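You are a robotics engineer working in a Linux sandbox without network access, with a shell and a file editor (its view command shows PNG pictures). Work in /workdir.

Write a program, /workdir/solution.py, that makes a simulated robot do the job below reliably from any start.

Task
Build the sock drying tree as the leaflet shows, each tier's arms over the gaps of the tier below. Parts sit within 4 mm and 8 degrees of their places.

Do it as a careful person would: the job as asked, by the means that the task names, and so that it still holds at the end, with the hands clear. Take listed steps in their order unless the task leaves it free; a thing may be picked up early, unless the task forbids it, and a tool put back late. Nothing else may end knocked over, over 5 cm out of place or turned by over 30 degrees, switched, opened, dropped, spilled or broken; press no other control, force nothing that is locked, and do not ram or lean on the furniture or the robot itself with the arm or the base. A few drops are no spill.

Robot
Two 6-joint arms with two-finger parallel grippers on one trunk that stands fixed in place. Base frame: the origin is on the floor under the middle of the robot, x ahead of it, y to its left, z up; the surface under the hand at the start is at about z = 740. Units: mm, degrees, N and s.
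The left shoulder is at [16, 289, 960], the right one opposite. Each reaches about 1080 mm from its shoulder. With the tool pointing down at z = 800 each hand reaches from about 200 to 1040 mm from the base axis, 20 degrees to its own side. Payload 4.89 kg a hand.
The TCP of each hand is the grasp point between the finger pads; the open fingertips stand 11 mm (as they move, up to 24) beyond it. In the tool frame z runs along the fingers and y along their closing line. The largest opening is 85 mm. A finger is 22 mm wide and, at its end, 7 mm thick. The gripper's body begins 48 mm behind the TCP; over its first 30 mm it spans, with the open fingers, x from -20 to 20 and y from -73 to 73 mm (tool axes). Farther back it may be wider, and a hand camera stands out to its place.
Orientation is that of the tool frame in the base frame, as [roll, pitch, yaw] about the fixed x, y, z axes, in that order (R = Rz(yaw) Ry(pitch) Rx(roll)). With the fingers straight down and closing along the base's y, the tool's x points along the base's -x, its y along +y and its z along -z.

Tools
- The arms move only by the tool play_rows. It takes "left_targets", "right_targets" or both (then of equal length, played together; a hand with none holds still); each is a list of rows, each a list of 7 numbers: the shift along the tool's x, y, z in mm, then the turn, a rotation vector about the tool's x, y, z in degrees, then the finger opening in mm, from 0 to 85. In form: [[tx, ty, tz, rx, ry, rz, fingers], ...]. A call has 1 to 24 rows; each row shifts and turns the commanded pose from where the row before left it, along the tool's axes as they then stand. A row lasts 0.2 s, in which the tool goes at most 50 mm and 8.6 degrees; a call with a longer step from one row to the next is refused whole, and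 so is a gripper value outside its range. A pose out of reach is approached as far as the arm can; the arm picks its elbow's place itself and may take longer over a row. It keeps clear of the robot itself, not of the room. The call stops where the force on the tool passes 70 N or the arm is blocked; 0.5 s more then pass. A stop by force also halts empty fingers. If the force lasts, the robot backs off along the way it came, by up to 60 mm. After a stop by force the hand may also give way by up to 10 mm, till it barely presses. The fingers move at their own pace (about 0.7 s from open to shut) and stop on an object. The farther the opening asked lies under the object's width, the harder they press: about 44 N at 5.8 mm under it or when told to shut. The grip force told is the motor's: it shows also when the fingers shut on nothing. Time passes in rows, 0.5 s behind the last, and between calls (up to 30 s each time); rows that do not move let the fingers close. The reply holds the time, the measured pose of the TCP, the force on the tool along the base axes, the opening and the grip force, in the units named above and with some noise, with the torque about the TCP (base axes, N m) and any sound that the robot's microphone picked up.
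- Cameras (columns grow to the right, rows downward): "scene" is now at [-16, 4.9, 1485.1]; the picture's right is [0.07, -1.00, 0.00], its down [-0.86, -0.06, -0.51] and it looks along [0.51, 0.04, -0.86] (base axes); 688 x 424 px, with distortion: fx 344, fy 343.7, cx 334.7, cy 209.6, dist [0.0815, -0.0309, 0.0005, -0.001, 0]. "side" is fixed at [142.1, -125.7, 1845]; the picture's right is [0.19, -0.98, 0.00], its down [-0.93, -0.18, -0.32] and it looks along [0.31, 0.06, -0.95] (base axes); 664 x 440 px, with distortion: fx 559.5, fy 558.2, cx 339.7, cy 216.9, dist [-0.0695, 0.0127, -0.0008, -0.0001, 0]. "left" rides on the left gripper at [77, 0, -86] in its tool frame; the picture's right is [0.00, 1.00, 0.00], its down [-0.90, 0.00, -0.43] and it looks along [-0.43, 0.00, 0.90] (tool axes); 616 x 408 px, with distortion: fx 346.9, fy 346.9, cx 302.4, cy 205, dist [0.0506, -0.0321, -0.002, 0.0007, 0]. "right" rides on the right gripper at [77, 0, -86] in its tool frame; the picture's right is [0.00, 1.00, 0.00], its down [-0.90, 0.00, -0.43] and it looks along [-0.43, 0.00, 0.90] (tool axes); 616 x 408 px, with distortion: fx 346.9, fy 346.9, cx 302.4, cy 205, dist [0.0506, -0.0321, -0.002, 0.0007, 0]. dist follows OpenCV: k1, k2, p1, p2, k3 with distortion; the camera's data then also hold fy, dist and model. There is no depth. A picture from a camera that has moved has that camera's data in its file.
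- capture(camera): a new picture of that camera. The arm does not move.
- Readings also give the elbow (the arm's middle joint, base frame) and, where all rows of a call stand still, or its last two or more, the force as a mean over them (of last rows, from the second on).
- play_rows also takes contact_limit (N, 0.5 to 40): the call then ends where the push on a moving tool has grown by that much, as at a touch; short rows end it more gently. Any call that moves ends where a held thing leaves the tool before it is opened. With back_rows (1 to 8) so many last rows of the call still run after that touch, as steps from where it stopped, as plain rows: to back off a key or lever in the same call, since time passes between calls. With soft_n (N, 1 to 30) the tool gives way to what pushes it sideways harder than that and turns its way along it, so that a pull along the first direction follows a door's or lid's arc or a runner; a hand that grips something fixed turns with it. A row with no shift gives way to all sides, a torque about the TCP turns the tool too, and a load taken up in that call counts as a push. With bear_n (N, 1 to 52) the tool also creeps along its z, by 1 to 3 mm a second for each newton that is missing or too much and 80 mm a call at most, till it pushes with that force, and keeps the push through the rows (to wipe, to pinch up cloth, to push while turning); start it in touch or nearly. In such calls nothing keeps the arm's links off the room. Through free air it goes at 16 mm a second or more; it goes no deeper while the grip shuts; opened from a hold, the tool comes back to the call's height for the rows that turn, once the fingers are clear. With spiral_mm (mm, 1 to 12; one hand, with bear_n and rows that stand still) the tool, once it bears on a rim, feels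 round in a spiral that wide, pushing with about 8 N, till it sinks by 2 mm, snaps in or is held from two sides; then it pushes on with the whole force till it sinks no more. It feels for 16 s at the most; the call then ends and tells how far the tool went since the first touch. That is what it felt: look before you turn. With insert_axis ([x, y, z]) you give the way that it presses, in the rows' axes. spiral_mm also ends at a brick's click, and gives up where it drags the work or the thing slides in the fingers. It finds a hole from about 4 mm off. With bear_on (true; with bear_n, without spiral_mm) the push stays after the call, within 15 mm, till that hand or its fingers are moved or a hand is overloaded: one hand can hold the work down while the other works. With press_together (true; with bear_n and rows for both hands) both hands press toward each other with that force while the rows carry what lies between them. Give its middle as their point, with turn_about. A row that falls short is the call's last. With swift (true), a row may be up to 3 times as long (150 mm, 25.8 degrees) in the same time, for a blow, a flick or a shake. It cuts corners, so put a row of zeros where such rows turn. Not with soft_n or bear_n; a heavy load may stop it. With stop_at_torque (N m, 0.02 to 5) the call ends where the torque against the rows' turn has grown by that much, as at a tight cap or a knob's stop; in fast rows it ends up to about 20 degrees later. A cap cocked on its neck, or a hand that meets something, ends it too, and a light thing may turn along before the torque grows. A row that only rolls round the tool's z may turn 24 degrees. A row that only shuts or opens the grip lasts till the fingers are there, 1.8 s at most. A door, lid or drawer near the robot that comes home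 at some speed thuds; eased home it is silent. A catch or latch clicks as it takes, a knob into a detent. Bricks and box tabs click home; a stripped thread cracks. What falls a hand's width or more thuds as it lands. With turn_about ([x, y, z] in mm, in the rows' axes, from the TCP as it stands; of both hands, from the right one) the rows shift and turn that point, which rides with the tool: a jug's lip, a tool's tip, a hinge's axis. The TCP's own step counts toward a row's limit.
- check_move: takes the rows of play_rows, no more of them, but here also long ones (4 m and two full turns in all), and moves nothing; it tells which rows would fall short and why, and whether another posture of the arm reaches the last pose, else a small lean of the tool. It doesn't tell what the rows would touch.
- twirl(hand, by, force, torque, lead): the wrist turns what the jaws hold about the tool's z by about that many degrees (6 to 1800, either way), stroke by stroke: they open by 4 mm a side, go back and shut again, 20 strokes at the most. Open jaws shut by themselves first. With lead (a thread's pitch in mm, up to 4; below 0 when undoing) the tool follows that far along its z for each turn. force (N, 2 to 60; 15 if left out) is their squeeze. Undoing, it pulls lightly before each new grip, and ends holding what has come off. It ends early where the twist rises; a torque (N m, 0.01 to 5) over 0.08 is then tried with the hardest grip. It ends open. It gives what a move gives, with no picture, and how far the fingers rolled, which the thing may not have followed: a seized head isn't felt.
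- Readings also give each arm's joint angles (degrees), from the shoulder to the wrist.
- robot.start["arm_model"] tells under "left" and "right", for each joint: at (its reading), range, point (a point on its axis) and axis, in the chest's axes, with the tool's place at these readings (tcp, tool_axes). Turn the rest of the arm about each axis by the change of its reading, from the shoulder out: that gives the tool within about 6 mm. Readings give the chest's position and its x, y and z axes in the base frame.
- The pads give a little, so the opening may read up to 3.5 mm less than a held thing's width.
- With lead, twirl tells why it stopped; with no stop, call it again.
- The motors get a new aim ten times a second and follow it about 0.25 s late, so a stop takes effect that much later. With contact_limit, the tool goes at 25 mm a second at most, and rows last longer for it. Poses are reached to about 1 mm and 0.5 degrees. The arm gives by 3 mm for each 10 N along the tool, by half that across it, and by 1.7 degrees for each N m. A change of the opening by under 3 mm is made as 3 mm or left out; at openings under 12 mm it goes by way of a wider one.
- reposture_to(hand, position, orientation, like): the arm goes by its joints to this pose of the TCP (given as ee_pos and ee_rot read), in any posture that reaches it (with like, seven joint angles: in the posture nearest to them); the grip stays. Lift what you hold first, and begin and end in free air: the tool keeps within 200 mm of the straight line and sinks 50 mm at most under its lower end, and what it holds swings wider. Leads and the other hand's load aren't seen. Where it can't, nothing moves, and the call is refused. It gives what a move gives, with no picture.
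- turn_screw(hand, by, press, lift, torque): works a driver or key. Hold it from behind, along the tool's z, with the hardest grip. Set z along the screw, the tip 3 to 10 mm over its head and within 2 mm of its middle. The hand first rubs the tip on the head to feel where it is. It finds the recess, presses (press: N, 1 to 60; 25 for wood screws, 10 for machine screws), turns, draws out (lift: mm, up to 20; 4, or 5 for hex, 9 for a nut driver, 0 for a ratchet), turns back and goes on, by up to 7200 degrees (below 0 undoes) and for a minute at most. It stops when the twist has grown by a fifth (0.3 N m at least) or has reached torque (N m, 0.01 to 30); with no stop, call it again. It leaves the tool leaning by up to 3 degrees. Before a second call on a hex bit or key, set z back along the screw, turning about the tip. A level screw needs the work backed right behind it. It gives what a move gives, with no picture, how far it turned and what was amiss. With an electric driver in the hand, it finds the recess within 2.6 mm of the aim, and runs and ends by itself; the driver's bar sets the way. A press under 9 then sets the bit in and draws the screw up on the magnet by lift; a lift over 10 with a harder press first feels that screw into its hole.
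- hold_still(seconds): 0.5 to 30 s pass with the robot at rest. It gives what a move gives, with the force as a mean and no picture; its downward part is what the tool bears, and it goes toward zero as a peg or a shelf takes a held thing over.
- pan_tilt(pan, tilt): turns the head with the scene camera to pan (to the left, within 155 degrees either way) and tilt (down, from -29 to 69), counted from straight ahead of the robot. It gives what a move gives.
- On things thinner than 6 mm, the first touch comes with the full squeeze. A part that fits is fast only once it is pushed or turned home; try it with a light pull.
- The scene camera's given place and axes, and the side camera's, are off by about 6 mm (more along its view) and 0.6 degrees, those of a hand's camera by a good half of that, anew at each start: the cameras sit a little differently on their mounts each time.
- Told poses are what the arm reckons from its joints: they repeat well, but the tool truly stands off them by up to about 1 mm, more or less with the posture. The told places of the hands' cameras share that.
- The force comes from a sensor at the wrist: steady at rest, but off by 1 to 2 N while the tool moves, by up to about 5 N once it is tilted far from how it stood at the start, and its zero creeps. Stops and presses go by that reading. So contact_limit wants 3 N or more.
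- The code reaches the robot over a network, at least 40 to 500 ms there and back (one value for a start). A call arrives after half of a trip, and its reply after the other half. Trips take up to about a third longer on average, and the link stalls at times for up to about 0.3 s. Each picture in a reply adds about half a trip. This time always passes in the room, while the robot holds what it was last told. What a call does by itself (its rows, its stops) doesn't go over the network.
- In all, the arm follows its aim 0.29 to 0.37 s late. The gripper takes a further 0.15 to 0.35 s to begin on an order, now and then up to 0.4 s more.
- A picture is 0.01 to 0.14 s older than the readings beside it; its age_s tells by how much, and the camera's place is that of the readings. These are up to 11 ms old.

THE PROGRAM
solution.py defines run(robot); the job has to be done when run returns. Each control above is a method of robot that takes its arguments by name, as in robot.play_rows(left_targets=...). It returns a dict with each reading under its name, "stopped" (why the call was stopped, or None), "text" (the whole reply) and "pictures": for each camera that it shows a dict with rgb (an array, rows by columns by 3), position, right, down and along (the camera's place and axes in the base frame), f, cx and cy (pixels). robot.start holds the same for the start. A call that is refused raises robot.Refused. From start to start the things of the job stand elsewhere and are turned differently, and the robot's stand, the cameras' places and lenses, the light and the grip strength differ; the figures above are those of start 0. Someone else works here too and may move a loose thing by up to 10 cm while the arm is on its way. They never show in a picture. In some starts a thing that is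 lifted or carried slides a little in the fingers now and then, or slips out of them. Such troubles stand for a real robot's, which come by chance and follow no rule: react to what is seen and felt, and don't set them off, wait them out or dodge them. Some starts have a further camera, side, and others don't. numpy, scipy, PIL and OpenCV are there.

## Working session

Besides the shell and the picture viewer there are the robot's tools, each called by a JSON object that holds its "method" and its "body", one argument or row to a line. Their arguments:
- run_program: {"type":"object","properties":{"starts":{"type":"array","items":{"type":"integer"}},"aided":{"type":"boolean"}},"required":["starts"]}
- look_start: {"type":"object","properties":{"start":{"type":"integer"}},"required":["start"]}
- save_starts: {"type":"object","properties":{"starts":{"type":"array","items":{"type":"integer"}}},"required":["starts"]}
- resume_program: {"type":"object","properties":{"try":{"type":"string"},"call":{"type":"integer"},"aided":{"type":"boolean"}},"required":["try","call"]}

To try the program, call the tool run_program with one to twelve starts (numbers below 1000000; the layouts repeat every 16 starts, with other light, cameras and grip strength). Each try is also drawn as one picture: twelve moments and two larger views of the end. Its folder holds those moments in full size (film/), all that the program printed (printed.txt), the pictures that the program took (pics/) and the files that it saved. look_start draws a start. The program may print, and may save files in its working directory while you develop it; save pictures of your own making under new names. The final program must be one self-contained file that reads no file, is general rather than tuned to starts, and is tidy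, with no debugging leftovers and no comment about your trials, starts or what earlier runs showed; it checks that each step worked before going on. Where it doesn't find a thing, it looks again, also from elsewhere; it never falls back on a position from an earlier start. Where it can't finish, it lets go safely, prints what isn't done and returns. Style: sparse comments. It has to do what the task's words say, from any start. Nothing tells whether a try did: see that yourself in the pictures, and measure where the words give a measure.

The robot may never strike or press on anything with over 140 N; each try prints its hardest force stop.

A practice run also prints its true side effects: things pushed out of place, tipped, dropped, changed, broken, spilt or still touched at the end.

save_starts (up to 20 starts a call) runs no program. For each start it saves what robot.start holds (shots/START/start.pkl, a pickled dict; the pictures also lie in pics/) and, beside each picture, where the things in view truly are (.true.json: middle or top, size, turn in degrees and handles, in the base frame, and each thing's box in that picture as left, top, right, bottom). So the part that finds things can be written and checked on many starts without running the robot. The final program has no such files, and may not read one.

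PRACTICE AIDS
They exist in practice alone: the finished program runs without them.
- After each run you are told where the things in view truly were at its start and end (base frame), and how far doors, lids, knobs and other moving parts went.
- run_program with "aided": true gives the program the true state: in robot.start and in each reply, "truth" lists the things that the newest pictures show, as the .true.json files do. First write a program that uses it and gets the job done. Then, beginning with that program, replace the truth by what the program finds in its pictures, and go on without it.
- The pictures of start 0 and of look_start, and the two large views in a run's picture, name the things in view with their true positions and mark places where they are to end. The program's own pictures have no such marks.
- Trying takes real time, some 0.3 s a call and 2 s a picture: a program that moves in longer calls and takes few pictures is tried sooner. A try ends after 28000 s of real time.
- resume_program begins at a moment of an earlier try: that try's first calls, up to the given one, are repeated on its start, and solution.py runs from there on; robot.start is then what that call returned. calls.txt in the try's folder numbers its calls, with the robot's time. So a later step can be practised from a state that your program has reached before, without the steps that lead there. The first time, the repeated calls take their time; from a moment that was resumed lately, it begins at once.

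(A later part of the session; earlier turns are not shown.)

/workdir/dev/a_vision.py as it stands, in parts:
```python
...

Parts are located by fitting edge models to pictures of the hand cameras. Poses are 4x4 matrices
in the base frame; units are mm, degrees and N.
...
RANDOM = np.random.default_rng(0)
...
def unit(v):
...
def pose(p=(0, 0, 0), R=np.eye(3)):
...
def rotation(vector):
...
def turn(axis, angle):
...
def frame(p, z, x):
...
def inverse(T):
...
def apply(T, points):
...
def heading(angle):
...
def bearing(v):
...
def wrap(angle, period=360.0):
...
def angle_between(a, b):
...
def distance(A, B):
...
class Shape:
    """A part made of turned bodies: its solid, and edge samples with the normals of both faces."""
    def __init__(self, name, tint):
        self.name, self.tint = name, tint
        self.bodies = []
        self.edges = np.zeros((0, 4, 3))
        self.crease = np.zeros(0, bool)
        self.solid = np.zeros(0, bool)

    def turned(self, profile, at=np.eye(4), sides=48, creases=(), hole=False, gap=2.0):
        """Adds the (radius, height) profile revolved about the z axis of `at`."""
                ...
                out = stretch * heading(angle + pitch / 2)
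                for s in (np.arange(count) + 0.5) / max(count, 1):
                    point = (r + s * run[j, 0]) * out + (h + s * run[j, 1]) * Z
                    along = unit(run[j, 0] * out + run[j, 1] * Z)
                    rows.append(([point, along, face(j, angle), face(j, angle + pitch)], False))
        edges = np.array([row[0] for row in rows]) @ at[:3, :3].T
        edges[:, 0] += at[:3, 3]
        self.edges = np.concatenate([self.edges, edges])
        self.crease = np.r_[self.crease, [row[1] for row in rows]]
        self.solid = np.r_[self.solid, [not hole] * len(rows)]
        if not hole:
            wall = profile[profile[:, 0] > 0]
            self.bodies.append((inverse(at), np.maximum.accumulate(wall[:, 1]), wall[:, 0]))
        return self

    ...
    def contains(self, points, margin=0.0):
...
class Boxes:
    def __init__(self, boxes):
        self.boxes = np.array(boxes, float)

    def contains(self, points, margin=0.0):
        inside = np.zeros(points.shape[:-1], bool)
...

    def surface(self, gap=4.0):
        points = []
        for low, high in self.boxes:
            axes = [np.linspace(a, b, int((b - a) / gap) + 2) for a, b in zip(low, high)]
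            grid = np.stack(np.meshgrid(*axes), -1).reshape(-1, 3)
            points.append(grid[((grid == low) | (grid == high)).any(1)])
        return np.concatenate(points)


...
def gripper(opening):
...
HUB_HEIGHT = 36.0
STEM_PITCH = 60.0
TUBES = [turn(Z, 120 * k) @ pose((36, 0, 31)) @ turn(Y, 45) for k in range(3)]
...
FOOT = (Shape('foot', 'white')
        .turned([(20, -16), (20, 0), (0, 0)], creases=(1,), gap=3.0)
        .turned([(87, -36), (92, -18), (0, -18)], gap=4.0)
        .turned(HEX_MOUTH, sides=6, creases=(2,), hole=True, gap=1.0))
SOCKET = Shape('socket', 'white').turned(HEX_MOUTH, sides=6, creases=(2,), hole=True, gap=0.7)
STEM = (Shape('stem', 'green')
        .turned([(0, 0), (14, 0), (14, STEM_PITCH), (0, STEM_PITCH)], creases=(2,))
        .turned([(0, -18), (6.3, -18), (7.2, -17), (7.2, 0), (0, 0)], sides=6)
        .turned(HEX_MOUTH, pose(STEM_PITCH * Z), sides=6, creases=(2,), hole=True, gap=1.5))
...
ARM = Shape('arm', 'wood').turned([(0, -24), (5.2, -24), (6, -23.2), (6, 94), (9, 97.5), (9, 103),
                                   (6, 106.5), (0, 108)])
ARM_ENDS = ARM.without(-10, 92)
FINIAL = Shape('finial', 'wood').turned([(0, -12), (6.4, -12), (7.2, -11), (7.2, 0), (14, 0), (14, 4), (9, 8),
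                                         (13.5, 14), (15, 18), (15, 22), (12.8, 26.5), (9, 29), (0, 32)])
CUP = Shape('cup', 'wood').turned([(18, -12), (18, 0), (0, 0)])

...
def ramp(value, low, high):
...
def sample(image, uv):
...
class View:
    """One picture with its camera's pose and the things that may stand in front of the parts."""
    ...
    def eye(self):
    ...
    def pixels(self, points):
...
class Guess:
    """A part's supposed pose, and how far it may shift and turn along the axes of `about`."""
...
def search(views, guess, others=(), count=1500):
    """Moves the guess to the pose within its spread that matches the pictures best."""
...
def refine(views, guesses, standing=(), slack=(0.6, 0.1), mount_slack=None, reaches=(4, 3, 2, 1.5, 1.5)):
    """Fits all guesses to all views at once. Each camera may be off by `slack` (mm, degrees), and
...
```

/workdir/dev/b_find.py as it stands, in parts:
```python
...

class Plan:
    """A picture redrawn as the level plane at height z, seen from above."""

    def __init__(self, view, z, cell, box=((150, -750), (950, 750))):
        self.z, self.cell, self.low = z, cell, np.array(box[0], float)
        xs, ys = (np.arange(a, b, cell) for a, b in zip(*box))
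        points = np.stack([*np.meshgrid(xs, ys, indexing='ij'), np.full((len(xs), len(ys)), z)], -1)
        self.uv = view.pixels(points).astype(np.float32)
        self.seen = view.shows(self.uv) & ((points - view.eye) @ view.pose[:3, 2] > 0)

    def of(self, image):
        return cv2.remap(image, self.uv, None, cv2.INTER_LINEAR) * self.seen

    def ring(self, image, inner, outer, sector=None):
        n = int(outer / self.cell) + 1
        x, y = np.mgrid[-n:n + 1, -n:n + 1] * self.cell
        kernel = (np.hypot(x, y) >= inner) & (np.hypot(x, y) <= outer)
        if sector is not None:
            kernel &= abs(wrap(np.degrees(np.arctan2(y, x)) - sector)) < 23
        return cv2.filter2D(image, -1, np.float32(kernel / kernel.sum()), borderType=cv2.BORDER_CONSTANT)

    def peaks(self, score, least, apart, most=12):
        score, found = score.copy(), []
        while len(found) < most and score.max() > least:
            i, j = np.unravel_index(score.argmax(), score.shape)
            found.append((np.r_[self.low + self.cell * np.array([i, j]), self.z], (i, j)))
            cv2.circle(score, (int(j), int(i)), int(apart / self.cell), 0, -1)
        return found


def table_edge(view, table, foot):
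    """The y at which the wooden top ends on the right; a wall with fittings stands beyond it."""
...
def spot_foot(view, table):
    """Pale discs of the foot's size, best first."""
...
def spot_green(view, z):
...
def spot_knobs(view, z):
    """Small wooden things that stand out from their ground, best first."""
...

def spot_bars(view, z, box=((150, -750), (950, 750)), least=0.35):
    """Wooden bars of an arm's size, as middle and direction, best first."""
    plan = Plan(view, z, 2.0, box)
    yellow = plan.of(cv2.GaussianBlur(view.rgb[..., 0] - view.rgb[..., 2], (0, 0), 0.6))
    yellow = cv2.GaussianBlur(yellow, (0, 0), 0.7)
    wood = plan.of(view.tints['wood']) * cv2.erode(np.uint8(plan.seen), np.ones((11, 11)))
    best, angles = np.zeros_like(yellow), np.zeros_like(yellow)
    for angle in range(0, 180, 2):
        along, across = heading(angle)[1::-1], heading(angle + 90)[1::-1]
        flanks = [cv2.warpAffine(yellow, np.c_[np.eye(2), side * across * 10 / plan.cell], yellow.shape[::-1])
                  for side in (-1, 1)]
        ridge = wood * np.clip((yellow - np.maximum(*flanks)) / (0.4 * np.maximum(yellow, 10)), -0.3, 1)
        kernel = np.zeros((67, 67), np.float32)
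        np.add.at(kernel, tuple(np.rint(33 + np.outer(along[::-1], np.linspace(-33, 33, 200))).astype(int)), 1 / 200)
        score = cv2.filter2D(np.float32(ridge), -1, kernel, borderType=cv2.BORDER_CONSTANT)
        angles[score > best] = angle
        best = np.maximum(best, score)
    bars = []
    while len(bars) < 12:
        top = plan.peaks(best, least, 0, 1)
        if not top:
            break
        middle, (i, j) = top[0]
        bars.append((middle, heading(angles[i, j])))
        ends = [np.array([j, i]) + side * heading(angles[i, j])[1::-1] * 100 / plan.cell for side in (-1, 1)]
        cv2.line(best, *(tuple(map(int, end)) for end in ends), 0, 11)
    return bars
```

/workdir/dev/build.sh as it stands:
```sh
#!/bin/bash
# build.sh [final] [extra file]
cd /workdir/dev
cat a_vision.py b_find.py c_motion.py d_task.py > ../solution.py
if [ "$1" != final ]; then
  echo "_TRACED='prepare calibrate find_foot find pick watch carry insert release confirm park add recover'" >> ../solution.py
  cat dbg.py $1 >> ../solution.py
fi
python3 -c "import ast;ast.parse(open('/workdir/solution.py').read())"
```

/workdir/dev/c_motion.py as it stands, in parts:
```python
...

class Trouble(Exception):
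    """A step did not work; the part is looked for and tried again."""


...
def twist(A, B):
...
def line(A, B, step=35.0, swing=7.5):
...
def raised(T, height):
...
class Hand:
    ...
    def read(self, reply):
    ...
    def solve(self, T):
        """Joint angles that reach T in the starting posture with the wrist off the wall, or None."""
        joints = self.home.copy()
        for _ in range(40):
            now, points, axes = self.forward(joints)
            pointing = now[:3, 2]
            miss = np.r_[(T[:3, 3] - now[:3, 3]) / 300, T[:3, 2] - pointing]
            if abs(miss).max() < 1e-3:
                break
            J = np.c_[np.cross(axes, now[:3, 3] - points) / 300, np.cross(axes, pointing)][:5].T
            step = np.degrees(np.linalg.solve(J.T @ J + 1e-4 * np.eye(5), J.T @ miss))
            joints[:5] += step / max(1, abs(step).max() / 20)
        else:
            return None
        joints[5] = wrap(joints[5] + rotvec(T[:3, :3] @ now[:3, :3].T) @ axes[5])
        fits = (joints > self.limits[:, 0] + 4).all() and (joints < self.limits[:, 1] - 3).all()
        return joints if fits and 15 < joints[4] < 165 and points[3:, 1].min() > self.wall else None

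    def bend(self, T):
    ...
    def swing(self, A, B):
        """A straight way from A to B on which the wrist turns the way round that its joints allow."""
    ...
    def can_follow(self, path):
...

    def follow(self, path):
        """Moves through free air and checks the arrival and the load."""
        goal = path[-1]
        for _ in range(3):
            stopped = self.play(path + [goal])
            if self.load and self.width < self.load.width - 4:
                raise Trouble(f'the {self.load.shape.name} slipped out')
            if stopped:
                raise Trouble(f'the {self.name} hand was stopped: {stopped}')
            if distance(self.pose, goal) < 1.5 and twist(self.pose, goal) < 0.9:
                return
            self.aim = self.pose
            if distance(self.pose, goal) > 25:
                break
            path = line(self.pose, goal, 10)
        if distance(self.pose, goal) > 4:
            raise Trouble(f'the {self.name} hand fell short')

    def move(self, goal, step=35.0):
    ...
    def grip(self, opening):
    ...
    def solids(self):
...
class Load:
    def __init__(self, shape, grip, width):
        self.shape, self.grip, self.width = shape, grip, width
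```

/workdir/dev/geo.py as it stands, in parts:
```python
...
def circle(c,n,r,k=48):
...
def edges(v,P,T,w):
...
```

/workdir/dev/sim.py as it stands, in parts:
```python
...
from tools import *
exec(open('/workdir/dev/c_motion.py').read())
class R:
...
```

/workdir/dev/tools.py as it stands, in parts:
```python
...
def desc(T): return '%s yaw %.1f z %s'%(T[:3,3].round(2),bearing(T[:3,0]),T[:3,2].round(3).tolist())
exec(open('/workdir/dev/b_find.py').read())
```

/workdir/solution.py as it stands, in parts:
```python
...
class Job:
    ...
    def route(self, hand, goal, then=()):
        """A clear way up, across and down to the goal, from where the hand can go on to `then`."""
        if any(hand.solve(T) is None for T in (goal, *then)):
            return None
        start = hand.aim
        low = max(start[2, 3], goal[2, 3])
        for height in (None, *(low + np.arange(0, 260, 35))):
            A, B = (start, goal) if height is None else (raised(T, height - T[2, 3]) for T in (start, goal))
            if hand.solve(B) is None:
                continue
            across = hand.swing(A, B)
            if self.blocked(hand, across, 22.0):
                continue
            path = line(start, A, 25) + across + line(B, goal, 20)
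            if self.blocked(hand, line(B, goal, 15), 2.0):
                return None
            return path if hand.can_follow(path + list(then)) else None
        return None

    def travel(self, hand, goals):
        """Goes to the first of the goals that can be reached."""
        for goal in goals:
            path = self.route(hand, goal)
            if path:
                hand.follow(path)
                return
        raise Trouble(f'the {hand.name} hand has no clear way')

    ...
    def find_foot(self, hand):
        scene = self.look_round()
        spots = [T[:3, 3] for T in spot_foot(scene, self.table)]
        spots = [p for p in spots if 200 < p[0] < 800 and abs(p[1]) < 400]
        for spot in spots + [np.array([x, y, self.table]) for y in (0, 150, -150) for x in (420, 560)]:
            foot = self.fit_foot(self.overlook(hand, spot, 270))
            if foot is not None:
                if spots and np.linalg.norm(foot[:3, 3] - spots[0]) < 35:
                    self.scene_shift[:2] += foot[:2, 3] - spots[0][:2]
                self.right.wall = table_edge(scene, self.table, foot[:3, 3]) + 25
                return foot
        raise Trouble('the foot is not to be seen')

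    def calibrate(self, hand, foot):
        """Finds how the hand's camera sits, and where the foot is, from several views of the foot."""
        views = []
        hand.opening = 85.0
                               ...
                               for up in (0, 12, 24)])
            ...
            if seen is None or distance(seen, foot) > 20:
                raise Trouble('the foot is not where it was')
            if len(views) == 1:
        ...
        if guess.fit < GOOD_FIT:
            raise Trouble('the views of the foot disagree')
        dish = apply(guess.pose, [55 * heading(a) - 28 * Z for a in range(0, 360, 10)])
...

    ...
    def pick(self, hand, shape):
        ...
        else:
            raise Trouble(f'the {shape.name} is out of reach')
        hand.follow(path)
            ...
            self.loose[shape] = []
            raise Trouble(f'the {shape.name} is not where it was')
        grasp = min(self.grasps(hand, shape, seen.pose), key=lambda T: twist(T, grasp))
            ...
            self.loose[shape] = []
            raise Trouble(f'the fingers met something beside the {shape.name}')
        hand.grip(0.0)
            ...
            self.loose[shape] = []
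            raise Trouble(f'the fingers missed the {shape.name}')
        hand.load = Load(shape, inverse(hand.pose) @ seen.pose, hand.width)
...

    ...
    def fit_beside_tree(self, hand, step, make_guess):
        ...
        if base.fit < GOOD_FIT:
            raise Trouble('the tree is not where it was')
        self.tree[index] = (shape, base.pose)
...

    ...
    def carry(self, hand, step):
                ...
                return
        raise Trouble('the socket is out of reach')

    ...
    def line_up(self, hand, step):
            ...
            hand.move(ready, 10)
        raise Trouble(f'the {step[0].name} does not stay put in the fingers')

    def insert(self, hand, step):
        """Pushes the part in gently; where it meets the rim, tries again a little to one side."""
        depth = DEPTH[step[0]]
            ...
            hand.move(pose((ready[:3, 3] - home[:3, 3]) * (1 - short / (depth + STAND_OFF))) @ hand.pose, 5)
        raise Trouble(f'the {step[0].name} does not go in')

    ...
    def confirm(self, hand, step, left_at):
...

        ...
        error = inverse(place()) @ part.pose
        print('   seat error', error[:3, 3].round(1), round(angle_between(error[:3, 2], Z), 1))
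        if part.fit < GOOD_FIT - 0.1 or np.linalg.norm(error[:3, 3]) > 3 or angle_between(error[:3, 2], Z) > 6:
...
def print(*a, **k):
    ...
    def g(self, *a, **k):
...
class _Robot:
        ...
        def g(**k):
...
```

```bash
cd /workdir/dev; cat > d_task.py <<'E'


# ---------------------------------------------------------------- the job

STEPS = [(STEM, None), (ARM, 0), (ARM, 1), (ARM, 2)] * 3 + [(FINIAL, None)]
DEPTH = {STEM: 18.0, ARM: 24.0, FINIAL: 12.0}
THICKNESS = {STEM: 28.0, ARM: 12.0, FINIAL: 30.0}
OPENING = {STEM: 42.0, ARM: 21.0, FINIAL: 44.0}
HOLD_AT = {STEM: 48.0, ARM: 42.0, FINIAL: 20.0}
GRIP_BACK = {STEM: 14.0, ARM: 15.0, FINIAL: 8.0}
STORED_AT = {STEM: 23.0, ARM: 22.0, FINIAL: 17.0}
SLANTS = {STEM: (0, 12, 22, 35, 47, 60, 72), ARM: (45, 55, 65, 78, 90, 110), FINIAL: (0, 12, 22, 35, 47, 60, 72)}
GOOD_FIT = 0.55
STAND_OFF = 16.0
POKES = [(0, 0), (-2, 0), (2, 0), (0, 1.8), (0, -1.8), (-4, 0), (4, 0)]
ATTEMPTS = 8


def end_for_end(T):
    return T @ pose(2 * HOLD_AT[ARM] * Z) @ turn(X, 180)


def upward(tool):
    """The way up that leaves a part midway between the open fingers."""
    return unit(Z - tool[2, 1] * tool[:3, 1])


def shifted(T, way):
    return pose(way) @ T


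class Job:
    def __init__(self, robot):
        self.robot = robot
        self.hands = self.left, self.right = Hand(robot, 'left'), Hand(robot, 'right')
        self.table = 740.0
        self.scene_shift = np.zeros(3)
        self.backdrop = None
        self.keep_out = []
        self.tree = []
        self.loose = {STEM: [], ARM: [], FINIAL: []}
        self.vacant = {STEM: [], ARM: [], FINIAL: []}
        self.lost_at = None
        self.at_socket = None
        self.setbacks = 0

    def other(self, hand):
        return self.right if hand is self.left else self.left

    def whim(self, size):
        """Shakes up a choice once the first choices have failed."""
        return size * min(self.setbacks, 3) * RANDOM.normal()

    # ------------------------------------------------------------ moving about

    def standing(self):
        return self.tree + self.keep_out + [(shape, T) for shape, poses in self.loose.items() for T in poses]

    def touches(self, body, path, margin, obstacles):
        for T in path:
            points = apply(T, body)
            if points[:, 2].min() < self.table + margin:
                return True
            for shape, at in obstacles:
                near = points[np.linalg.norm(points - at[:3, 3], axis=1) < shape.size + margin]
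                if len(near) and shape.contains(apply(inverse(at), near), margin).any():
                    return True
        return False

    def blocked(self, hand, path, margin):
        body = gripper(hand.opening).surface(np.clip(margin, 3, 10))
        if hand.load:
            body = np.r_[body, apply(hand.load.grip, hand.load.shape.edges[::20, 0])]
        return self.touches(body, path, margin, self.standing() + self.other(hand).solids())

    def route(self, hand, goal, then=()):
        """A clear way up, across and down to the goal, from where the hand can go on to `then`."""
        if any(hand.solve(T) is None for T in (goal, *then)):
            return None
        start = hand.aim
        low = max(start[2, 3], goal[2, 3])
        for height in (None, *(low + np.arange(0, 260, 35))):
            A, B = (start, goal) if height is None else (raised(T, height - T[2, 3]) for T in (start, goal))
            if hand.solve(B) is None:
                continue
            across = hand.swing(A, B)
            if self.blocked(hand, across, 22.0):
                continue
            path = line(start, A, 25) + across + line(B, goal, 20)
            if self.blocked(hand, line(B, goal, 15), 2.0):
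                return None
            return path if hand.can_follow(path + list(then)) else None
        return None

    def travel(self, hand, goals):
        """Goes to the first of the goals that can be reached."""
        for goal in goals:
            path = self.route(hand, goal)
            if path:
                hand.follow(path)
                return
        raise Trouble(f'the {hand.name} hand has no clear way')

    def park(self, hand):
        spots = [frame((x, y * hand.side, self.table + 290), -Z, -X) for x, y in ((470, 320), (520, 280), (520, 380))]
        if distance(hand.pose, spots[0]) > 5:
            self.travel(hand, spots)

    def back_off(self, hand, height=75.0):
        way, start = upward(hand.pose), hand.pose
        hand.aim = start
        hand.follow(line(start, shifted(start, 30 * way), 10)
                    + line(shifted(start, 30 * way), shifted(start, height * way), 20))

    def viewpoint(self, hand, target, azimuth, elevation, reach):
        back = np.cos(np.radians(elevation)) * heading(azimuth) + np.sin(np.radians(elevation)) * Z
        return frame(target + reach * back, -back, heading(azimuth - 90)) @ inverse(hand.lens)

    def overlook(self, hand, target, reach, asides=(0, 60, -60), elevations=(72, 89)):
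        hand.opening = 85.0
        self.travel(hand, [self.viewpoint(hand, target, 180 - hand.side * aside, elevation, reach + farther)
                           for farther in (0, 80, 160) for aside in asides for elevation in elevations])
        return self.look(hand)

    # ------------------------------------------------------------ finding the foot and the tree

    def look(self, hand):
        screens = [(gripper(h.width), h.pose) for h in self.hands]
        return View(self.robot.capture(camera=hand.name)['pictures'][hand.name], hand.mount, hand.balance, screens)

    def look_round(self):
        for hand in self.hands:
            self.park(hand)
        view = View(self.robot.capture(camera='scene')['pictures']['scene'])
        view.pose = pose(self.scene_shift) @ view.pose
        return view

    def fit_foot(self, view):
        for T in spot_foot(view, self.table)[:2]:
            above = [(shape, pose((T - self.tree[0][1])[:3, 3]) @ P) for shape, P in self.tree[1:]]
            guess = search([view], Guess(FOOT, T, (4, 4, 4, 0.2, 0.2, 1)), above)
            guess = Guess(FOOT, guess.pose, (3, 3, 0.5 if self.tree[1:] else 3, 0.2, 0.2, 0.1))
            refine([view], [guess], above)
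            if guess.fit > GOOD_FIT:
                trials = [Guess(SOCKET, guess.pose @ turn(Z, a), (0.4, 0.4, 0.4, 0.1, 0.1, 8)) for a in range(0, 60, 15)]
                for trial in trials:
                    refine([view], [trial], above, reaches=(2, 2, 1.5, 1.5))
                return max(trials, key=lambda g: g.fit).pose
        return None

    def find_foot(self, hand, scene):
        spots = [T[:3, 3] for T in spot_foot(scene, self.table) if 200 < T[0, 3] < 800 and abs(T[1, 3]) < 400]
        spots += [np.array([x, y, self.table]) for y in (0, 150, -150) for x in (420, 560)]
        height = self.tree[-1][1][2, 3] - self.table + 30 if self.tree[1:] else 0
        for spot in spots:
            view = self.overlook(hand, spot + height * Z, 270)
            foot = self.fit_foot(view)
            if foot is not None:
                return foot, view
        raise Trouble('the foot is not to be seen')

    def calibrate(self, hand, foot):
        """Finds how the hand's camera sits, and where the foot is, from several views of the foot."""
        views = []
        hand.opening = 85.0
        for azimuth, elevation, reach in ((180, 75, 270), (235, 62, 185), (150, 65, 175), (70, 62, 185), (110, 35, 230)):
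            self.travel(hand, [self.viewpoint(hand, foot[:3, 3], hand.side * azimuth, elevation + up, reach + up)
                               for up in (0, 12, 24)])
            views.append(self.look(hand))
            seen = self.fit_foot(views[-1])
            if seen is None or distance(seen, foot) > (20 if len(views) < 3 else 6):
                raise Trouble('the foot is not where it was')
            if len(views) == 1:
                foot = raised(seen, self.table + HUB_HEIGHT - seen[2, 3])
                hand.mount = hand.mount @ pose((foot[:3, 3] - seen[:3, 3]) @ views[0].pose[:3, :3])
            for view in views:
                view.pose = view.told @ hand.mount
            guess = Guess(FOOT, foot, (8, 8, 4, 0.05, 0.05, 4))
            hand.mount = hand.mount @ refine(views, [guess], slack=(0.5, 0.06), mount_slack=(3.5, 0.4),
                                             reaches=(12, 8, 5, 3, 2, 1.5, 1.5))
            foot = guess.pose
        if guess.fit < GOOD_FIT:
            raise Trouble('the views of the foot disagree')
        dish = apply(foot, [55 * heading(a) - 28 * Z for a in range(0, 360, 10)])
        white = np.median(sample(views[0].rgb, views[0].pixels(dish)), 0)
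        hand.balance = hand.balance * white.mean() / white
        return foot

    def prepare(self):
        self.tree = []
        for hand in self.hands:
            hand.mount = np.eye(4)
        scene = self.look_round()
        foot, _ = self.find_foot(self.right, scene)
        self.right.wall = table_edge(scene, self.table, foot[:3, 3]) + 25
        self.keep_out = [(LEAFLET, pose((*foot[:2, 3], self.table)))]
        for hand in (self.right, self.left):
            foot = self.calibrate(hand, foot)
            self.park(hand)
        self.table = foot[2, 3] - HUB_HEIGHT
        for T in spot_foot(scene, self.table):
            if distance(T, foot) < 35:
                self.scene_shift[:2] += (foot - T)[:2, 3]
        self.backdrop = scene
        self.tree = [(FOOT, foot)]

    def top(self):
        """Index of the tree's topmost stem, or of the foot."""
        return max(i for i, (shape, _) in enumerate(self.tree) if shape in (FOOT, STEM))

    def fit_top(self, views, extra=()):
        index = self.top()
        shape, T = self.tree[index]
        around = self.tree[:index] + self.tree[index + 1:] + list(extra)
        base = Guess(shape, T, (1, 1, 0.7, 0.4, 0.4, 1.5))
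        refine(views, [base], around)
        if base.fit < GOOD_FIT:
            base = search(views, Guess(shape, T, (3, 3, 0.7, 0.7, 0.7, 5)), around)
            refine(views, [base], around)
        if base.fit < GOOD_FIT:
            raise Trouble('the tree is not where it was')
        return base.pose

    def locate_tree(self, hand):
        """Finds the tree afresh, in case it was moved."""
        seen, view = self.find_foot(hand, self.look_round())
        shape, T = self.tree[self.top()]
        if shape is STEM:
            centred = shifted(T, (seen - T)[:3, 3] * (1, 1, 0))
            trials = [search([view], Guess(STEM, centred @ turn(Z, a), (1.5, 1.5, 0.5, 0.3, 0.3, 8)), count=600)
                      for a in range(-30, 31, 15)]
            for trial in trials:
                refine([view], [trial])
            seen = max(trials, key=lambda g: g.fit).pose
        angle = wrap(bearing(seen[:3, 0]) - bearing(T[:3, 0]), 120 if shape is STEM else 60)
        if np.linalg.norm((seen - T)[:2, 3]) > 3 or abs(angle) > 4:
            motion = pose((*seen[:2, 3], 0)) @ turn(Z, angle) @ pose((*-T[:2, 3], 0))
            self.tree = [(shape, motion @ P) for shape, P in self.tree]

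    # ------------------------------------------------------------ finding loose parts

    def stored(self, shape, T):
        """T set true at the height of its rack or cup if it is nearly so, else None."""
        axis = unit(T[:3, 2] * (1, 1, 0)) if shape is ARM else Z
        true = frame(apply(T, HOLD_AT[shape] * Z) - HOLD_AT[shape] * axis, axis, T[:3, 0] + 1e-6 * T[:3, 1])
        rise = self.table + STORED_AT[shape] - true[2, 3]
        return raised(true, rise) if abs(rise) < 3 and angle_between(axis, T[:3, 2]) < 3 else None

    def around(self, shape, T):
        """What may hide a loose part: the tree, and the cup that it stands in."""
        return self.tree + ([(CUP, T)] if shape is not ARM and T[2, 2] > 0.97 else [])

    def seeds(self, view, shape, spot=None):
        """For each likely part in the view, the poses that it may rest in, with the play of each."""
        if shape is ARM:
            box = TABLE_BOX if spot is None else (spot[:2] - 260, spot[:2] + 260)
            return [[(frame(p - HOLD_AT[ARM] * d, d, Z), (3, 3, 8, 4, 4, 2))]
                    for p, d in spot_bars(view, self.table + 20, box)]
        middle, tilts = (28.0, (66, 113)) if shape is STEM else (14.0, (88,))
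        z = self.table + STORED_AT[shape] + middle
        points = spot_green(view, z) if shape is STEM else spot_knobs(view, z)
        if spot is not None and all(np.linalg.norm((p - spot)[:2]) > 20 for p in points):
            points.append(np.r_[spot[:2], z])
        groups = []
        for p in points:
            low = view.eye + (p - view.eye) * (view.eye[2] - self.table - middle) / (view.eye[2] - p[2])
            rests = [(p, yaw, 0, 1.5) for yaw in range(0, 120 if shape is STEM else 1, 30)]
            rests += [(low, yaw, tilt, 8) for tilt in tilts for yaw in range(0, 360, 30)]
            rests += [(low, yaw, 180, 3) for yaw in range(0, 120 if shape is STEM else 0, 30)]
            groups.append([(pose(at) @ turn(Z, yaw) @ turn(Y, tilt) @ turn(Z, 60) @ pose(-middle * Z),
                            (5, 5, 5, play, play, 12)) for at, yaw, tilt, play in rests])
        return groups

    def right_way_round(self, views, T):
        trials = [Guess(ARM_ENDS, P, (0.2, 0.2, 1.5, 0.1, 0.1, 0.1), P) for P in (T, end_for_end(T))]
        for trial in trials:
            refine(views, [trial], self.tree, slack=(0.1, 0.02), reaches=(1.5, 1.5))
        return trials[0].fit >= trials[1].fit

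    def fit_loose(self, views, shape, rests):
        best = None
        for T, spread in rests:
            middle = apply(T, (HOLD_AT[ARM] if shape is ARM else 20) * Z)
            guess = Guess(shape, T, spread, frame(middle, views[0].eye - middle, X))
            search(views, guess, self.around(shape, T), 600)
            refine(views, [guess], self.around(shape, guess.pose))
            if shape is ARM and not self.right_way_round(views, guess.pose):
                guess = Guess(ARM, end_for_end(guess.pose), (2,) * 6)
                refine(views, [guess], self.tree)
            if best is None or guess.fit > best.fit:
                best = guess
            if best.fit > 0.8:
                break
        return best

    def inspect(self, shape, spot):
        """The loose parts of this shape about the spot, from two views."""
        hand = self.left if spot[1] > self.tree[0][1][1, 3] else self.right
        views = [self.overlook(hand, spot, 310)]
        groups = self.seeds(views[0], shape, spot)
        if not groups:
            return []
        views.append(self.overlook(hand, spot, 290, (110, 75, -70, 150), (68, 78)))
        found = []
        for guess in sorted((self.fit_loose(views, shape, rests) for rests in groups), key=lambda g: -g.fit):
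            middle = apply(guess.pose, 20 * Z)
            known = any(shape.contains(apply(inverse(T), middle[None]), 3)[0] for T in found + [T for _, T in self.tree])
            if guess.fit > GOOD_FIT + 0.07 and not known:
                true = self.stored(shape, guess.pose)
                found.append(guess.pose if true is None else true)
        return found

    def find(self, shape):
        """Renews the list of loose parts of this shape: strays first, then the stored ones."""
        scene, foot = self.look_round(), self.tree[0][1][:3, 3]
        spots = [apply(rests[0][0], 25 * Z) for rests in self.seeds(scene, shape)]
        spots = [p for p in spots if 110 < np.linalg.norm((p - foot)[:2]) < 560]
        if shape is ARM and len(spots) > 2:
            spots.insert(0, np.median(spots, 0))
        if self.lost_at is not None:
            below = np.r_[self.lost_at[:2], self.table + 15]
            strays = spot_changes(self.backdrop, scene, self.table + 12, shape.tint, self.tree)
            spots = sorted(strays, key=lambda p: np.linalg.norm(p - below))[:3] + [below] + spots
        spots += [foot + (x, y, -20) for y in (0, 270, -270, 480) for x in (-60, 130)]
        for spot in spots:
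            try:
                found = self.inspect(shape, spot)
            except Trouble as trouble:
                print(f'Looking for the {shape.name}: {trouble}.')
                continue
            if found:
                order = -1 if shape is ARM else 1
                self.loose[shape] = sorted(found, key=lambda T: (self.stored(shape, T) is not None, order * T[0, 3]))
                return
        raise Trouble(f'no loose {shape.name} is to be seen')

    # ------------------------------------------------------------ picking up

    def grasps(self, hand, shape, T):
        """Tool poses that hold the part with the fingers off its support, best first."""
        axis, point = T[:3, 2], apply(T, HOLD_AT[shape] * Z)
        away = unit((point - hand.hinges[0]) * (1, 1, 0))
        if axis[2] > 0.9:
            radials = [T[:3, :3] @ heading(a) for a in range(0, 360, 60 if shape is STEM else 30)]
        else:
            radials = [rotation(axis * roll) @ unit(Z - axis[2] * axis) for roll in (0, 9, -9, 18, -18)]
        floor = apply(T, shape.edges[:, 0])[:, 2].min() - (0 if self.stored(shape, T) is None else 8)
        fingers = gripper(OPENING[shape]).corners()
        options = []
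        for slant in SLANTS[shape]:
            c, s = np.cos(np.radians(slant)), np.sin(np.radians(slant))
            for radial, flip in ((r, f) for r in radials for f in (1, -1)[:1 + bool(slant)]):
                back = c * axis + s * radial
                tool = frame(point + GRIP_BACK[shape] * back, -back, flip * (c * radial - s * axis))
                lack = max(0.0, floor + 1.5 - apply(tool, fingers)[:, 2].min()) / max(back[2], 0.1)
                if back[2] < 0.55 or GRIP_BACK[shape] + lack > 24.5:
                    continue
                cost = slant + 70 * abs(tool[2, 1]) + lack + self.whim(6)
                cost += 0.08 * angle_between(tool[:3, 0], -away) if axis[2] > 0.9 else 16 * (flip < 0)
                options.append((cost, shifted(tool, lack * back)))
        return [tool for _, tool in sorted(options, key=lambda option: option[0])]

    def way_out(self, shape, T):
        in_socket = T[2, 3] > self.table + 30 and np.linalg.norm((T - self.tree[0][1])[:2, 3]) < 55 and T[2, 2] > 0.5
        return T[:3, 2] if in_socket else Z

    def can_grasp(self, hand, shape, part, grasp):
        down = [shifted(grasp, height * upward(grasp)) for height in (60, 40, 25, 15, 7, 0)]
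        if any(hand.bend(T) > 157 for T in (grasp, down[0], raised(grasp, 120), raised(grasp, 180))):
            return False
        return not self.touches(gripper(OPENING[shape]).surface(3), down, 0.5, self.standing())

    def plans(self, step):
        """Hand, part, grasp and the tool pose before the socket. Last come grasps that only serve to
        lay a stray part back."""
        shape = step[0]
        for direct in (True, False):
            for part in list(self.loose[shape]):
                nearest = self.left if part[1, 3] > self.tree[0][1][1, 3] else self.right
                for hand in (nearest, self.other(nearest)):
                    for grasp in self.grasps(hand, shape, part):
                        if not self.can_grasp(hand, shape, part, grasp):
                            continue
                        load = Load(shape, inverse(grasp) @ part, THICKNESS[shape])
                        berth = next(self.berths(hand, step, load, 16) if direct else self.lay_bys(hand, load), None)
                        if berth is not None:
                            yield hand, part, grasp, berth if direct else None

    def pick(self, hand, shape, part, grasp):
        seen = Guess(shape, part, (3, 3, 0.8, 0.5, 0.5, 7 if shape is STEM else 1.5), pose(apply(part, HOLD_AT[shape] * Z)))
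        views = [self.look(hand)]
        search(views, seen, self.around(shape, part), 600)
        refine(views, [seen], self.around(shape, seen.pose))
        others = [T for T in self.loose[shape] if T is not part]
        self.loose[shape] = []
        if seen.fit < GOOD_FIT or shape is ARM and not self.right_way_round(views, seen.pose):
            raise Trouble(f'the {shape.name} is not where it was')
        if shape is FINIAL:
            seen.pose = frame(seen.pose[:3, 3], seen.pose[:3, 2], part[:3, 0])
        grasp = seen.pose @ inverse(part) @ grasp
        way = upward(grasp)
        hand.follow(line(hand.aim, shifted(grasp, 50 * way), 15)
                    + line(shifted(grasp, 50 * way), shifted(grasp, 26 * way), 12))
        if hand.play(line(hand.aim, grasp, 3) + [grasp], contact_limit=8):
            if distance(hand.pose, grasp) > 5:
                self.back_off(hand, 50)
                raise Trouble(f'the fingers met something beside the {shape.name}')
            hand.aim = shifted(hand.aim, 0)
        hand.grip(0.0)
        if abs(hand.width - THICKNESS[shape]) > 3.5:
            hand.grip(OPENING[shape])
            self.back_off(hand, 50)
            raise Trouble(f'the fingers missed the {shape.name}')
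        hand.load = Load(shape, inverse(hand.pose) @ seen.pose, hand.width)
        self.loose[shape] = others
        if self.stored(shape, seen.pose) is not None:
            self.vacant[shape].append(seen.pose)
        out = shifted(hand.aim, 26 * self.way_out(shape, seen.pose))
        hand.follow(line(hand.aim, out, 6) + line(out, raised(out, 44), 20))

    def lay_bys(self, hand, load):
        """Tool poses that hold the part just over an emptied place of its rack or cups."""
        tools = [raised(T, 30) @ turn(Z, a) @ inverse(load.grip)
                 for T in self.vacant[load.shape][::-1] for a in range(0, 360, 10)]
        body = gripper(OPENING[load.shape]).surface(3)
        for tool in sorted((T for T in tools if T[2, 2] < -0.5 and abs(T[2, 1]) < 0.3), key=lambda T: abs(T[2, 1]).round(1)):
            laid = raised(tool, -30)
            if max(hand.bend(tool), hand.bend(laid)) < 157 and not self.touches(body, [laid], 1, self.standing()):
                yield tool

    def lay_back(self, hand):
        shape = hand.load.shape
        self.travel(hand, self.lay_bys(hand, hand.load))
        hand.play(line(hand.aim, raised(hand.aim, -33), 2), contact_limit=5)
        self.let_go(hand, OPENING[shape])
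        self.loose[shape] = []

    def let_go(self, hand, opening):
        part = hand.pose @ hand.load.grip
        hand.load = None
        hand.grip(opening)
        self.back_off(hand)
        return part

    # ------------------------------------------------------------ fitting

    def seats(self, step):
        """The poses that the step's part may take on the tree."""
        shape, tube = step
        base, T = self.tree[self.top()]
        if shape is ARM:
            return [T @ TUBES[tube] @ turn(Z, a) for a in range(0, 360, 5)]
        top = T if base is FOOT else T @ pose(STEM_PITCH * Z)
        turns = range(0, 360, 60) if base is FOOT else range(60, 360, 120) if shape is STEM else range(0, 360, 10)
        return [top @ turn(Z, a) for a in turns]

    def holding(self, step, load, out):
        """Tool poses that hold the part `out` mm before its place."""
        return [T @ pose(out * Z) @ inverse(load.grip) for T in self.seats(step)]

    def berths(self, hand, step, load, roll, like=None):
        """Tool poses before the socket from which the part can go in, with the fingers' closing line
        at most `roll` degrees off the level."""
        out = DEPTH[load.shape] + STAND_OFF
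        like = frame(Z, -Z, -X) if like is None else like
        body = gripper(THICKNESS[load.shape] + 16).surface(3)
        pairs = [(ready, home) for ready, home in zip(self.holding(step, load, out), self.holding(step, load, 0))
                 if abs(ready[2, 1]) < np.sin(np.radians(roll)) and ready[2, 2] < -0.25]
        for ready, home in sorted(pairs, key=lambda p: angle_between(p[0][:3, 2], -Z) + 0.05 * twist(p[0], like)):
            path = [ready, home, shifted(home, 75 * upward(home))]
            if all(hand.bend(T) < 159 for T in path) and not self.touches(body, path, 4, self.tree + self.keep_out):
                yield ready

    def watch(self, hand, step, berth=None):
        """Puts the hand's camera where it sees the socket past the tree's arms, and a slide of the part
        between the fingers that are to be at `berth`."""
        socket = self.seats(step)[0]
        mouth, axis = socket[:3, 3], socket[:3, 2]
        centre = (np.r_[self.tree[0][1][:2, 3], mouth[2]] + mouth) / 2 + 10 * Z
        slide = np.cross(np.cross(axis, X + 2 * Z) if berth is None else berth[:3, 1], axis)
        worker = [] if berth is None else [(gripper(30), berth), (gripper(30), raised(berth, 80))]
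        hand.opening = 85.0
        body = gripper(hand.opening).surface(10)
        options = []
        for azimuth in range(60, 151, 10):
            for elevation in (20, 32):
                tool = self.viewpoint(hand, centre, hand.side * azimuth, elevation, 300)
                sight = unit((tool @ hand.lens)[:3, 3] - mouth)
                ray = mouth + 14 * axis + np.outer(np.arange(25, 160, 5), sight)
                hidden = any(shape.contains(apply(inverse(T), ray), 9).any() for shape, T in self.tree if shape is ARM)
                shows = abs(unit(np.cross(axis, sight)) @ unit(slide))
                merit = min(shows, 0.9) - 0.3 * hidden - 0.002 * abs(azimuth - 105) - 0.004 * elevation + self.whim(0.08)
                options.append((merit, tool))
        options.sort(key=lambda option: -option[0])
        self.travel(hand, (tool for _, tool in options if not self.touches(body, [tool], 35, worker)))

    def fit_at_tree(self, hands, make_guess):
        """Fits the top of the tree, and a part at it, to the pictures of the hands."""
        views = [self.look(hand) for hand in hands]
        index, first = self.top(), make_guess()
        shape, T = self.tree[index][0], self.fit_top(views, [(first.shape, first.pose)])
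        self.tree[index] = (shape, T)
        trials = []
        for part in (make_guess(), search(views, make_guess(), self.tree)):
            trials.append((part, Guess(shape, T, (1, 1, 0.7, 0.4, 0.4, 1.5))))
            refine(views, trials[-1], self.tree[:index] + self.tree[index + 1:])
        part, base = max(trials, key=lambda pair: pair[0].fit)
        self.tree[index] = (shape, base.pose)
        return part

    def measure(self, hand):
        """Finds how the part sits in the fingers now."""
        load = hand.load
        T = hand.pose @ load.grip
        about = pose(apply(T, HOLD_AT[load.shape] * Z), hand.pose[:3, :3])
        for play in (5, 12):
            spread = (play, 0.6, play, 0.8, 1.5 * play, 5 if load.shape is STEM else 0.8)
            held = self.fit_at_tree(self.hands, lambda: Guess(load.shape, T, spread, about))
            if held.fit > GOOD_FIT - 0.08:
                load.grip = inverse(hand.pose) @ held.pose
                return
        raise Trouble(f'the held {load.shape.name} is not to be seen')

    def carry(self, hand, step, like):
        self.fit_top([self.look(self.other(hand))])
        for ready in self.berths(hand, step, hand.load, 35, like):
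            path = self.route(hand, ready, [ready @ hand.load.grip @ pose(-40 * Z) @ inverse(hand.load.grip)])
            if path:
                hand.follow(path)
                return
        raise Trouble('the socket is out of reach')

    def before_socket(self, hand, step, out):
        return min(self.holding(step, hand.load, out), key=lambda T: twist(T, hand.pose))

    def line_up(self, hand, step):
        for _ in range(4):
            self.measure(hand)
            ready = self.before_socket(hand, step, DEPTH[step[0]] + STAND_OFF)
            if distance(ready, hand.pose) < 4 and twist(ready, hand.pose) < 4:
                return
            if hand.solve(ready) is None or twist(ready, hand.pose) > 15:
                self.carry(hand, step, hand.pose)
            else:
                hand.move(ready, 10)
        raise Trouble(f'the {step[0].name} does not stay put in the fingers')

    def insert(self, hand, step):
        """Pushes the part in gently; where it meets the rim, tries again a little to one side."""
        depth = DEPTH[step[0]]
        for aside in POKES:
            self.line_up(hand, step)
            socket = self.seats(step)[0]
            near, home = (shifted(self.before_socket(hand, step, out), socket[:3, :2] @ aside) for out in (depth + 4, -0.7))
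            for limit in (6, 10):
                way = (line(hand.aim, near, 4) + line(near, home, 1.6)) if limit == 6 else line(hand.aim, home, 1)
                hand.play(way + [home] * 2, contact_limit=limit)
                hand.check_load()
                short = apply(inverse(socket), (hand.pose @ hand.load.grip)[:3, 3])[2]
                if not 2.0 < short < depth - 6:
                    break
            if short < 5:
                return
            hand.aim = hand.pose
            hand.move(shifted(hand.pose, (depth + STAND_OFF - short) * socket[:3, 2]), 5)
        raise Trouble(f'the {step[0].name} does not go in')

    def confirm(self, step, spread):
        """Looks whether the part that was left at the socket sits in its place; if so, it joins the tree."""
        def place():
            return min(self.seats(step), key=lambda T: twist(T, self.at_socket))

        part = self.fit_at_tree(self.hands, lambda: Guess(step[0], place(), spread, place()))
        error = inverse(place()) @ part.pose
        print('   seat error', error[:3, 3].round(1), round(angle_between(error[:3, 2], Z), 1))
        if part.fit > GOOD_FIT and np.linalg.norm(error[:3, 3]) < 3 and angle_between(error[:3, 2], Z) < 6:
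            self.tree.append((step[0], part.pose))
            self.at_socket = None
        return part

    # ------------------------------------------------------------ steps

    def fetch(self, step):
        """Takes a loose part, with the other hand's camera on the socket."""
        shape = step[0]
        if not self.loose[shape]:
            self.find(shape)
        for hand, part, grasp, berth in self.plans(step):
            self.watch(self.other(hand), step, berth)
            hand.opening = OPENING[shape]
            path = self.route(hand, shifted(grasp, 60 * upward(grasp)), [grasp])
            if path:
                hand.follow(path)
                self.pick(hand, shape, part, grasp)
                return hand, berth
        self.loose[shape] = []
        raise Trouble(f'the {shape.name} is out of reach')

    def add(self, step):
        shape = step[0]
        hand = next((hand for hand in self.hands if hand.load), None)
        if hand is None and self.at_socket is not None:
            for hand in self.hands:
                self.watch(hand, step)
            part = self.confirm(step, (3, 3, 8, 6, 6, 12))
            if self.at_socket is None:
                return
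            self.at_socket = None
            if part.fit > GOOD_FIT + 0.07:
                self.loose[shape].insert(0, part.pose)
            hand = None
        if hand is None:
            hand, berth = self.fetch(step)
        else:
            berth = next(self.berths(hand, step, hand.load, 35), None) if hand.load.tries < 2 else None
            if berth is not None:
                self.watch(self.other(hand), step, berth)
        if berth is None:
            self.lay_back(hand)
            raise Trouble(f'the {shape.name} needs another grip')
        hand.load.tries += 1
        try:
            self.carry(hand, step, berth)
            self.insert(hand, step)
        finally:
            part = hand.pose @ hand.load.grip
            self.at_socket = part if distance(part, self.seats(step)[0]) < 120 else None
        self.let_go(hand, THICKNESS[shape] + 16)
        self.confirm(step, (0.5, 0.5, 4, 1.5, 1.5, 2))
        if self.at_socket is not None:
            raise Trouble(f'the {shape.name} does not seem to sit in its place')

    def recover(self):
        """Takes stock after a step went wrong, and brings the hands back out of the way."""
        for hand in self.hands:
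            hand.refresh()
            if hand.load and hand.is_empty():
                self.lost_at = hand.pose[:3, 3]
                self.loose[hand.load.shape] = []
                hand.load = None
                hand.grip(30.0)
                self.back_off(hand, 40)
        if self.tree:
            self.locate_tree(self.left if self.right.load else self.right)

    def persist(self, action, *arguments):
        for self.setbacks in range(ATTEMPTS):
            try:
                if self.setbacks:
                    self.recover()
                return action(*arguments)
            except Trouble as trouble:
                print(f'Setback: {trouble}.')
        raise Trouble('too many setbacks')


def run(robot):
    job = Job(robot)
    try:
        job.persist(job.prepare)
        for step in STEPS:
            job.persist(job.add, step)
            job.lost_at = None
    except Trouble as trouble:
        print('GAVE UP', trouble)
    for hand in job.hands:
        job.park(hand)
E
python3 - <<'E'
s=open('/workdir/dev/d_task.py').read()
s=s.replace("""            hand.aim = shifted(hand.aim, 0)
""","""            hand.play([shifted(hand.aim, way)] * 2)
""")
open('/workdir/dev/d_task.py','w').write(s)
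s=open('/workdir/dev/a_vision.py').read()
s=s.replace("""        self.solid = np.zeros(0, bool)
""","""        self.solid = np.zeros(0, bool)
        self.size = 0.0
""")
s=s.replace("""        self.crease = np.r_[self.crease""","""        self.size = np.linalg.norm(self.edges[:, 0], axis=1).max() + 3
        self.crease = np.r_[self.crease""")
s=s.replace("""        self.boxes = np.array(boxes, float)
""","""        self.boxes = np.array(boxes, float)
        self.size = np.linalg.norm(abs(self.boxes).max(1), axis=1).max()
""")
s=s.replace("""    def surface(self, gap=4.0):""","""    def corners(self):
        return self.surface(1e3)

    def surface(self, gap=4.0):""")
s=s.replace("""CUP = Shape(""","""LEAFLET = Boxes([[(215, -290, 0), (520, 290, 275)]])
CUP = Shape(""")
open('/workdir/dev/a_vision.py','w').write(s)
s=open('/workdir/dev/b_find.py').read()
s=s.replace("class Plan:","TABLE_BOX = ((150, -750), (950, 750))\n\n\nclass Plan:")
s=s.replace("box=((150, -750), (950, 750))","box=TABLE_BOX")
s=s.replace("def spot_bars(",'''def spot_changes(before, after, z, tint, known):
    """Places where something of that tint has appeared, other than the known parts."""
    change = cv2.GaussianBlur(after.level - before.level, (0, 0), 1.0)
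    change = np.linalg.norm(change - np.median(change, (0, 1)), axis=2)
    fresh = ramp(change, 0.06, 0.16) * after.tints[tint]
    for shape, T in known[1:]:
        for u, v in after.pixels(apply(T, shape.edges[::15, 0])):
            cv2.circle(fresh, (int(u), int(v)), 5, 0, -1)
    plan = Plan(after, z, 3.0)
    fresh = plan.of(fresh)
    return [p for p, _ in plan.peaks(plan.ring(fresh, 0, 16) - plan.ring(fresh, 40, 55), 0.25, 90)]


def spot_bars(''')
open('/workdir/dev/b_find.py','w').write(s)
s=open('/workdir/dev/c_motion.py').read()
s=s.replace("""            if self.load and self.width < self.load.width - 4:
                raise Trouble(f'the {self.load.shape.name} slipped out')
""","""            self.check_load()
""")
s=s.replace("""    def follow(self, path):""","""    def refresh(self):
        self.read(self.robot.hold_still(seconds=0.5))

    def is_empty(self):
        return self.width < self.load.width - 4

    def check_load(self):
        if self.load and self.is_empty():
            raise Trouble(f'the {self.load.shape.name} slipped out')

    def follow(self, path):""")
s=s.replace("self.limits[:, 0] + 4).all() and (joints < self.limits[:, 1] - 3).all()","self.limits[:, 0] + SLACK).all() and (joints < self.limits[:, 1] - SLACK).all()")
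s=s.replace("class Trouble(","SLACK = np.array([4, 4, 3, 4, 4, 9])\n\n\nclass Trouble(")
s=s.replace("self.shape, self.grip, self.width = shape, grip, width","self.shape, self.grip, self.width = shape, grip, width\n        self.tries = 0")
open('/workdir/dev/c_motion.py','w').write(s)
E
sed -i "s/_TRACED='.*'/_TRACED='prepare calibrate find_foot find inspect pick watch carry insert let_go lay_back confirm add recover locate_tree'/" build.sh; ./build.sh; wc -l ../solution.py
```

```text
1433 ../solution.py
```

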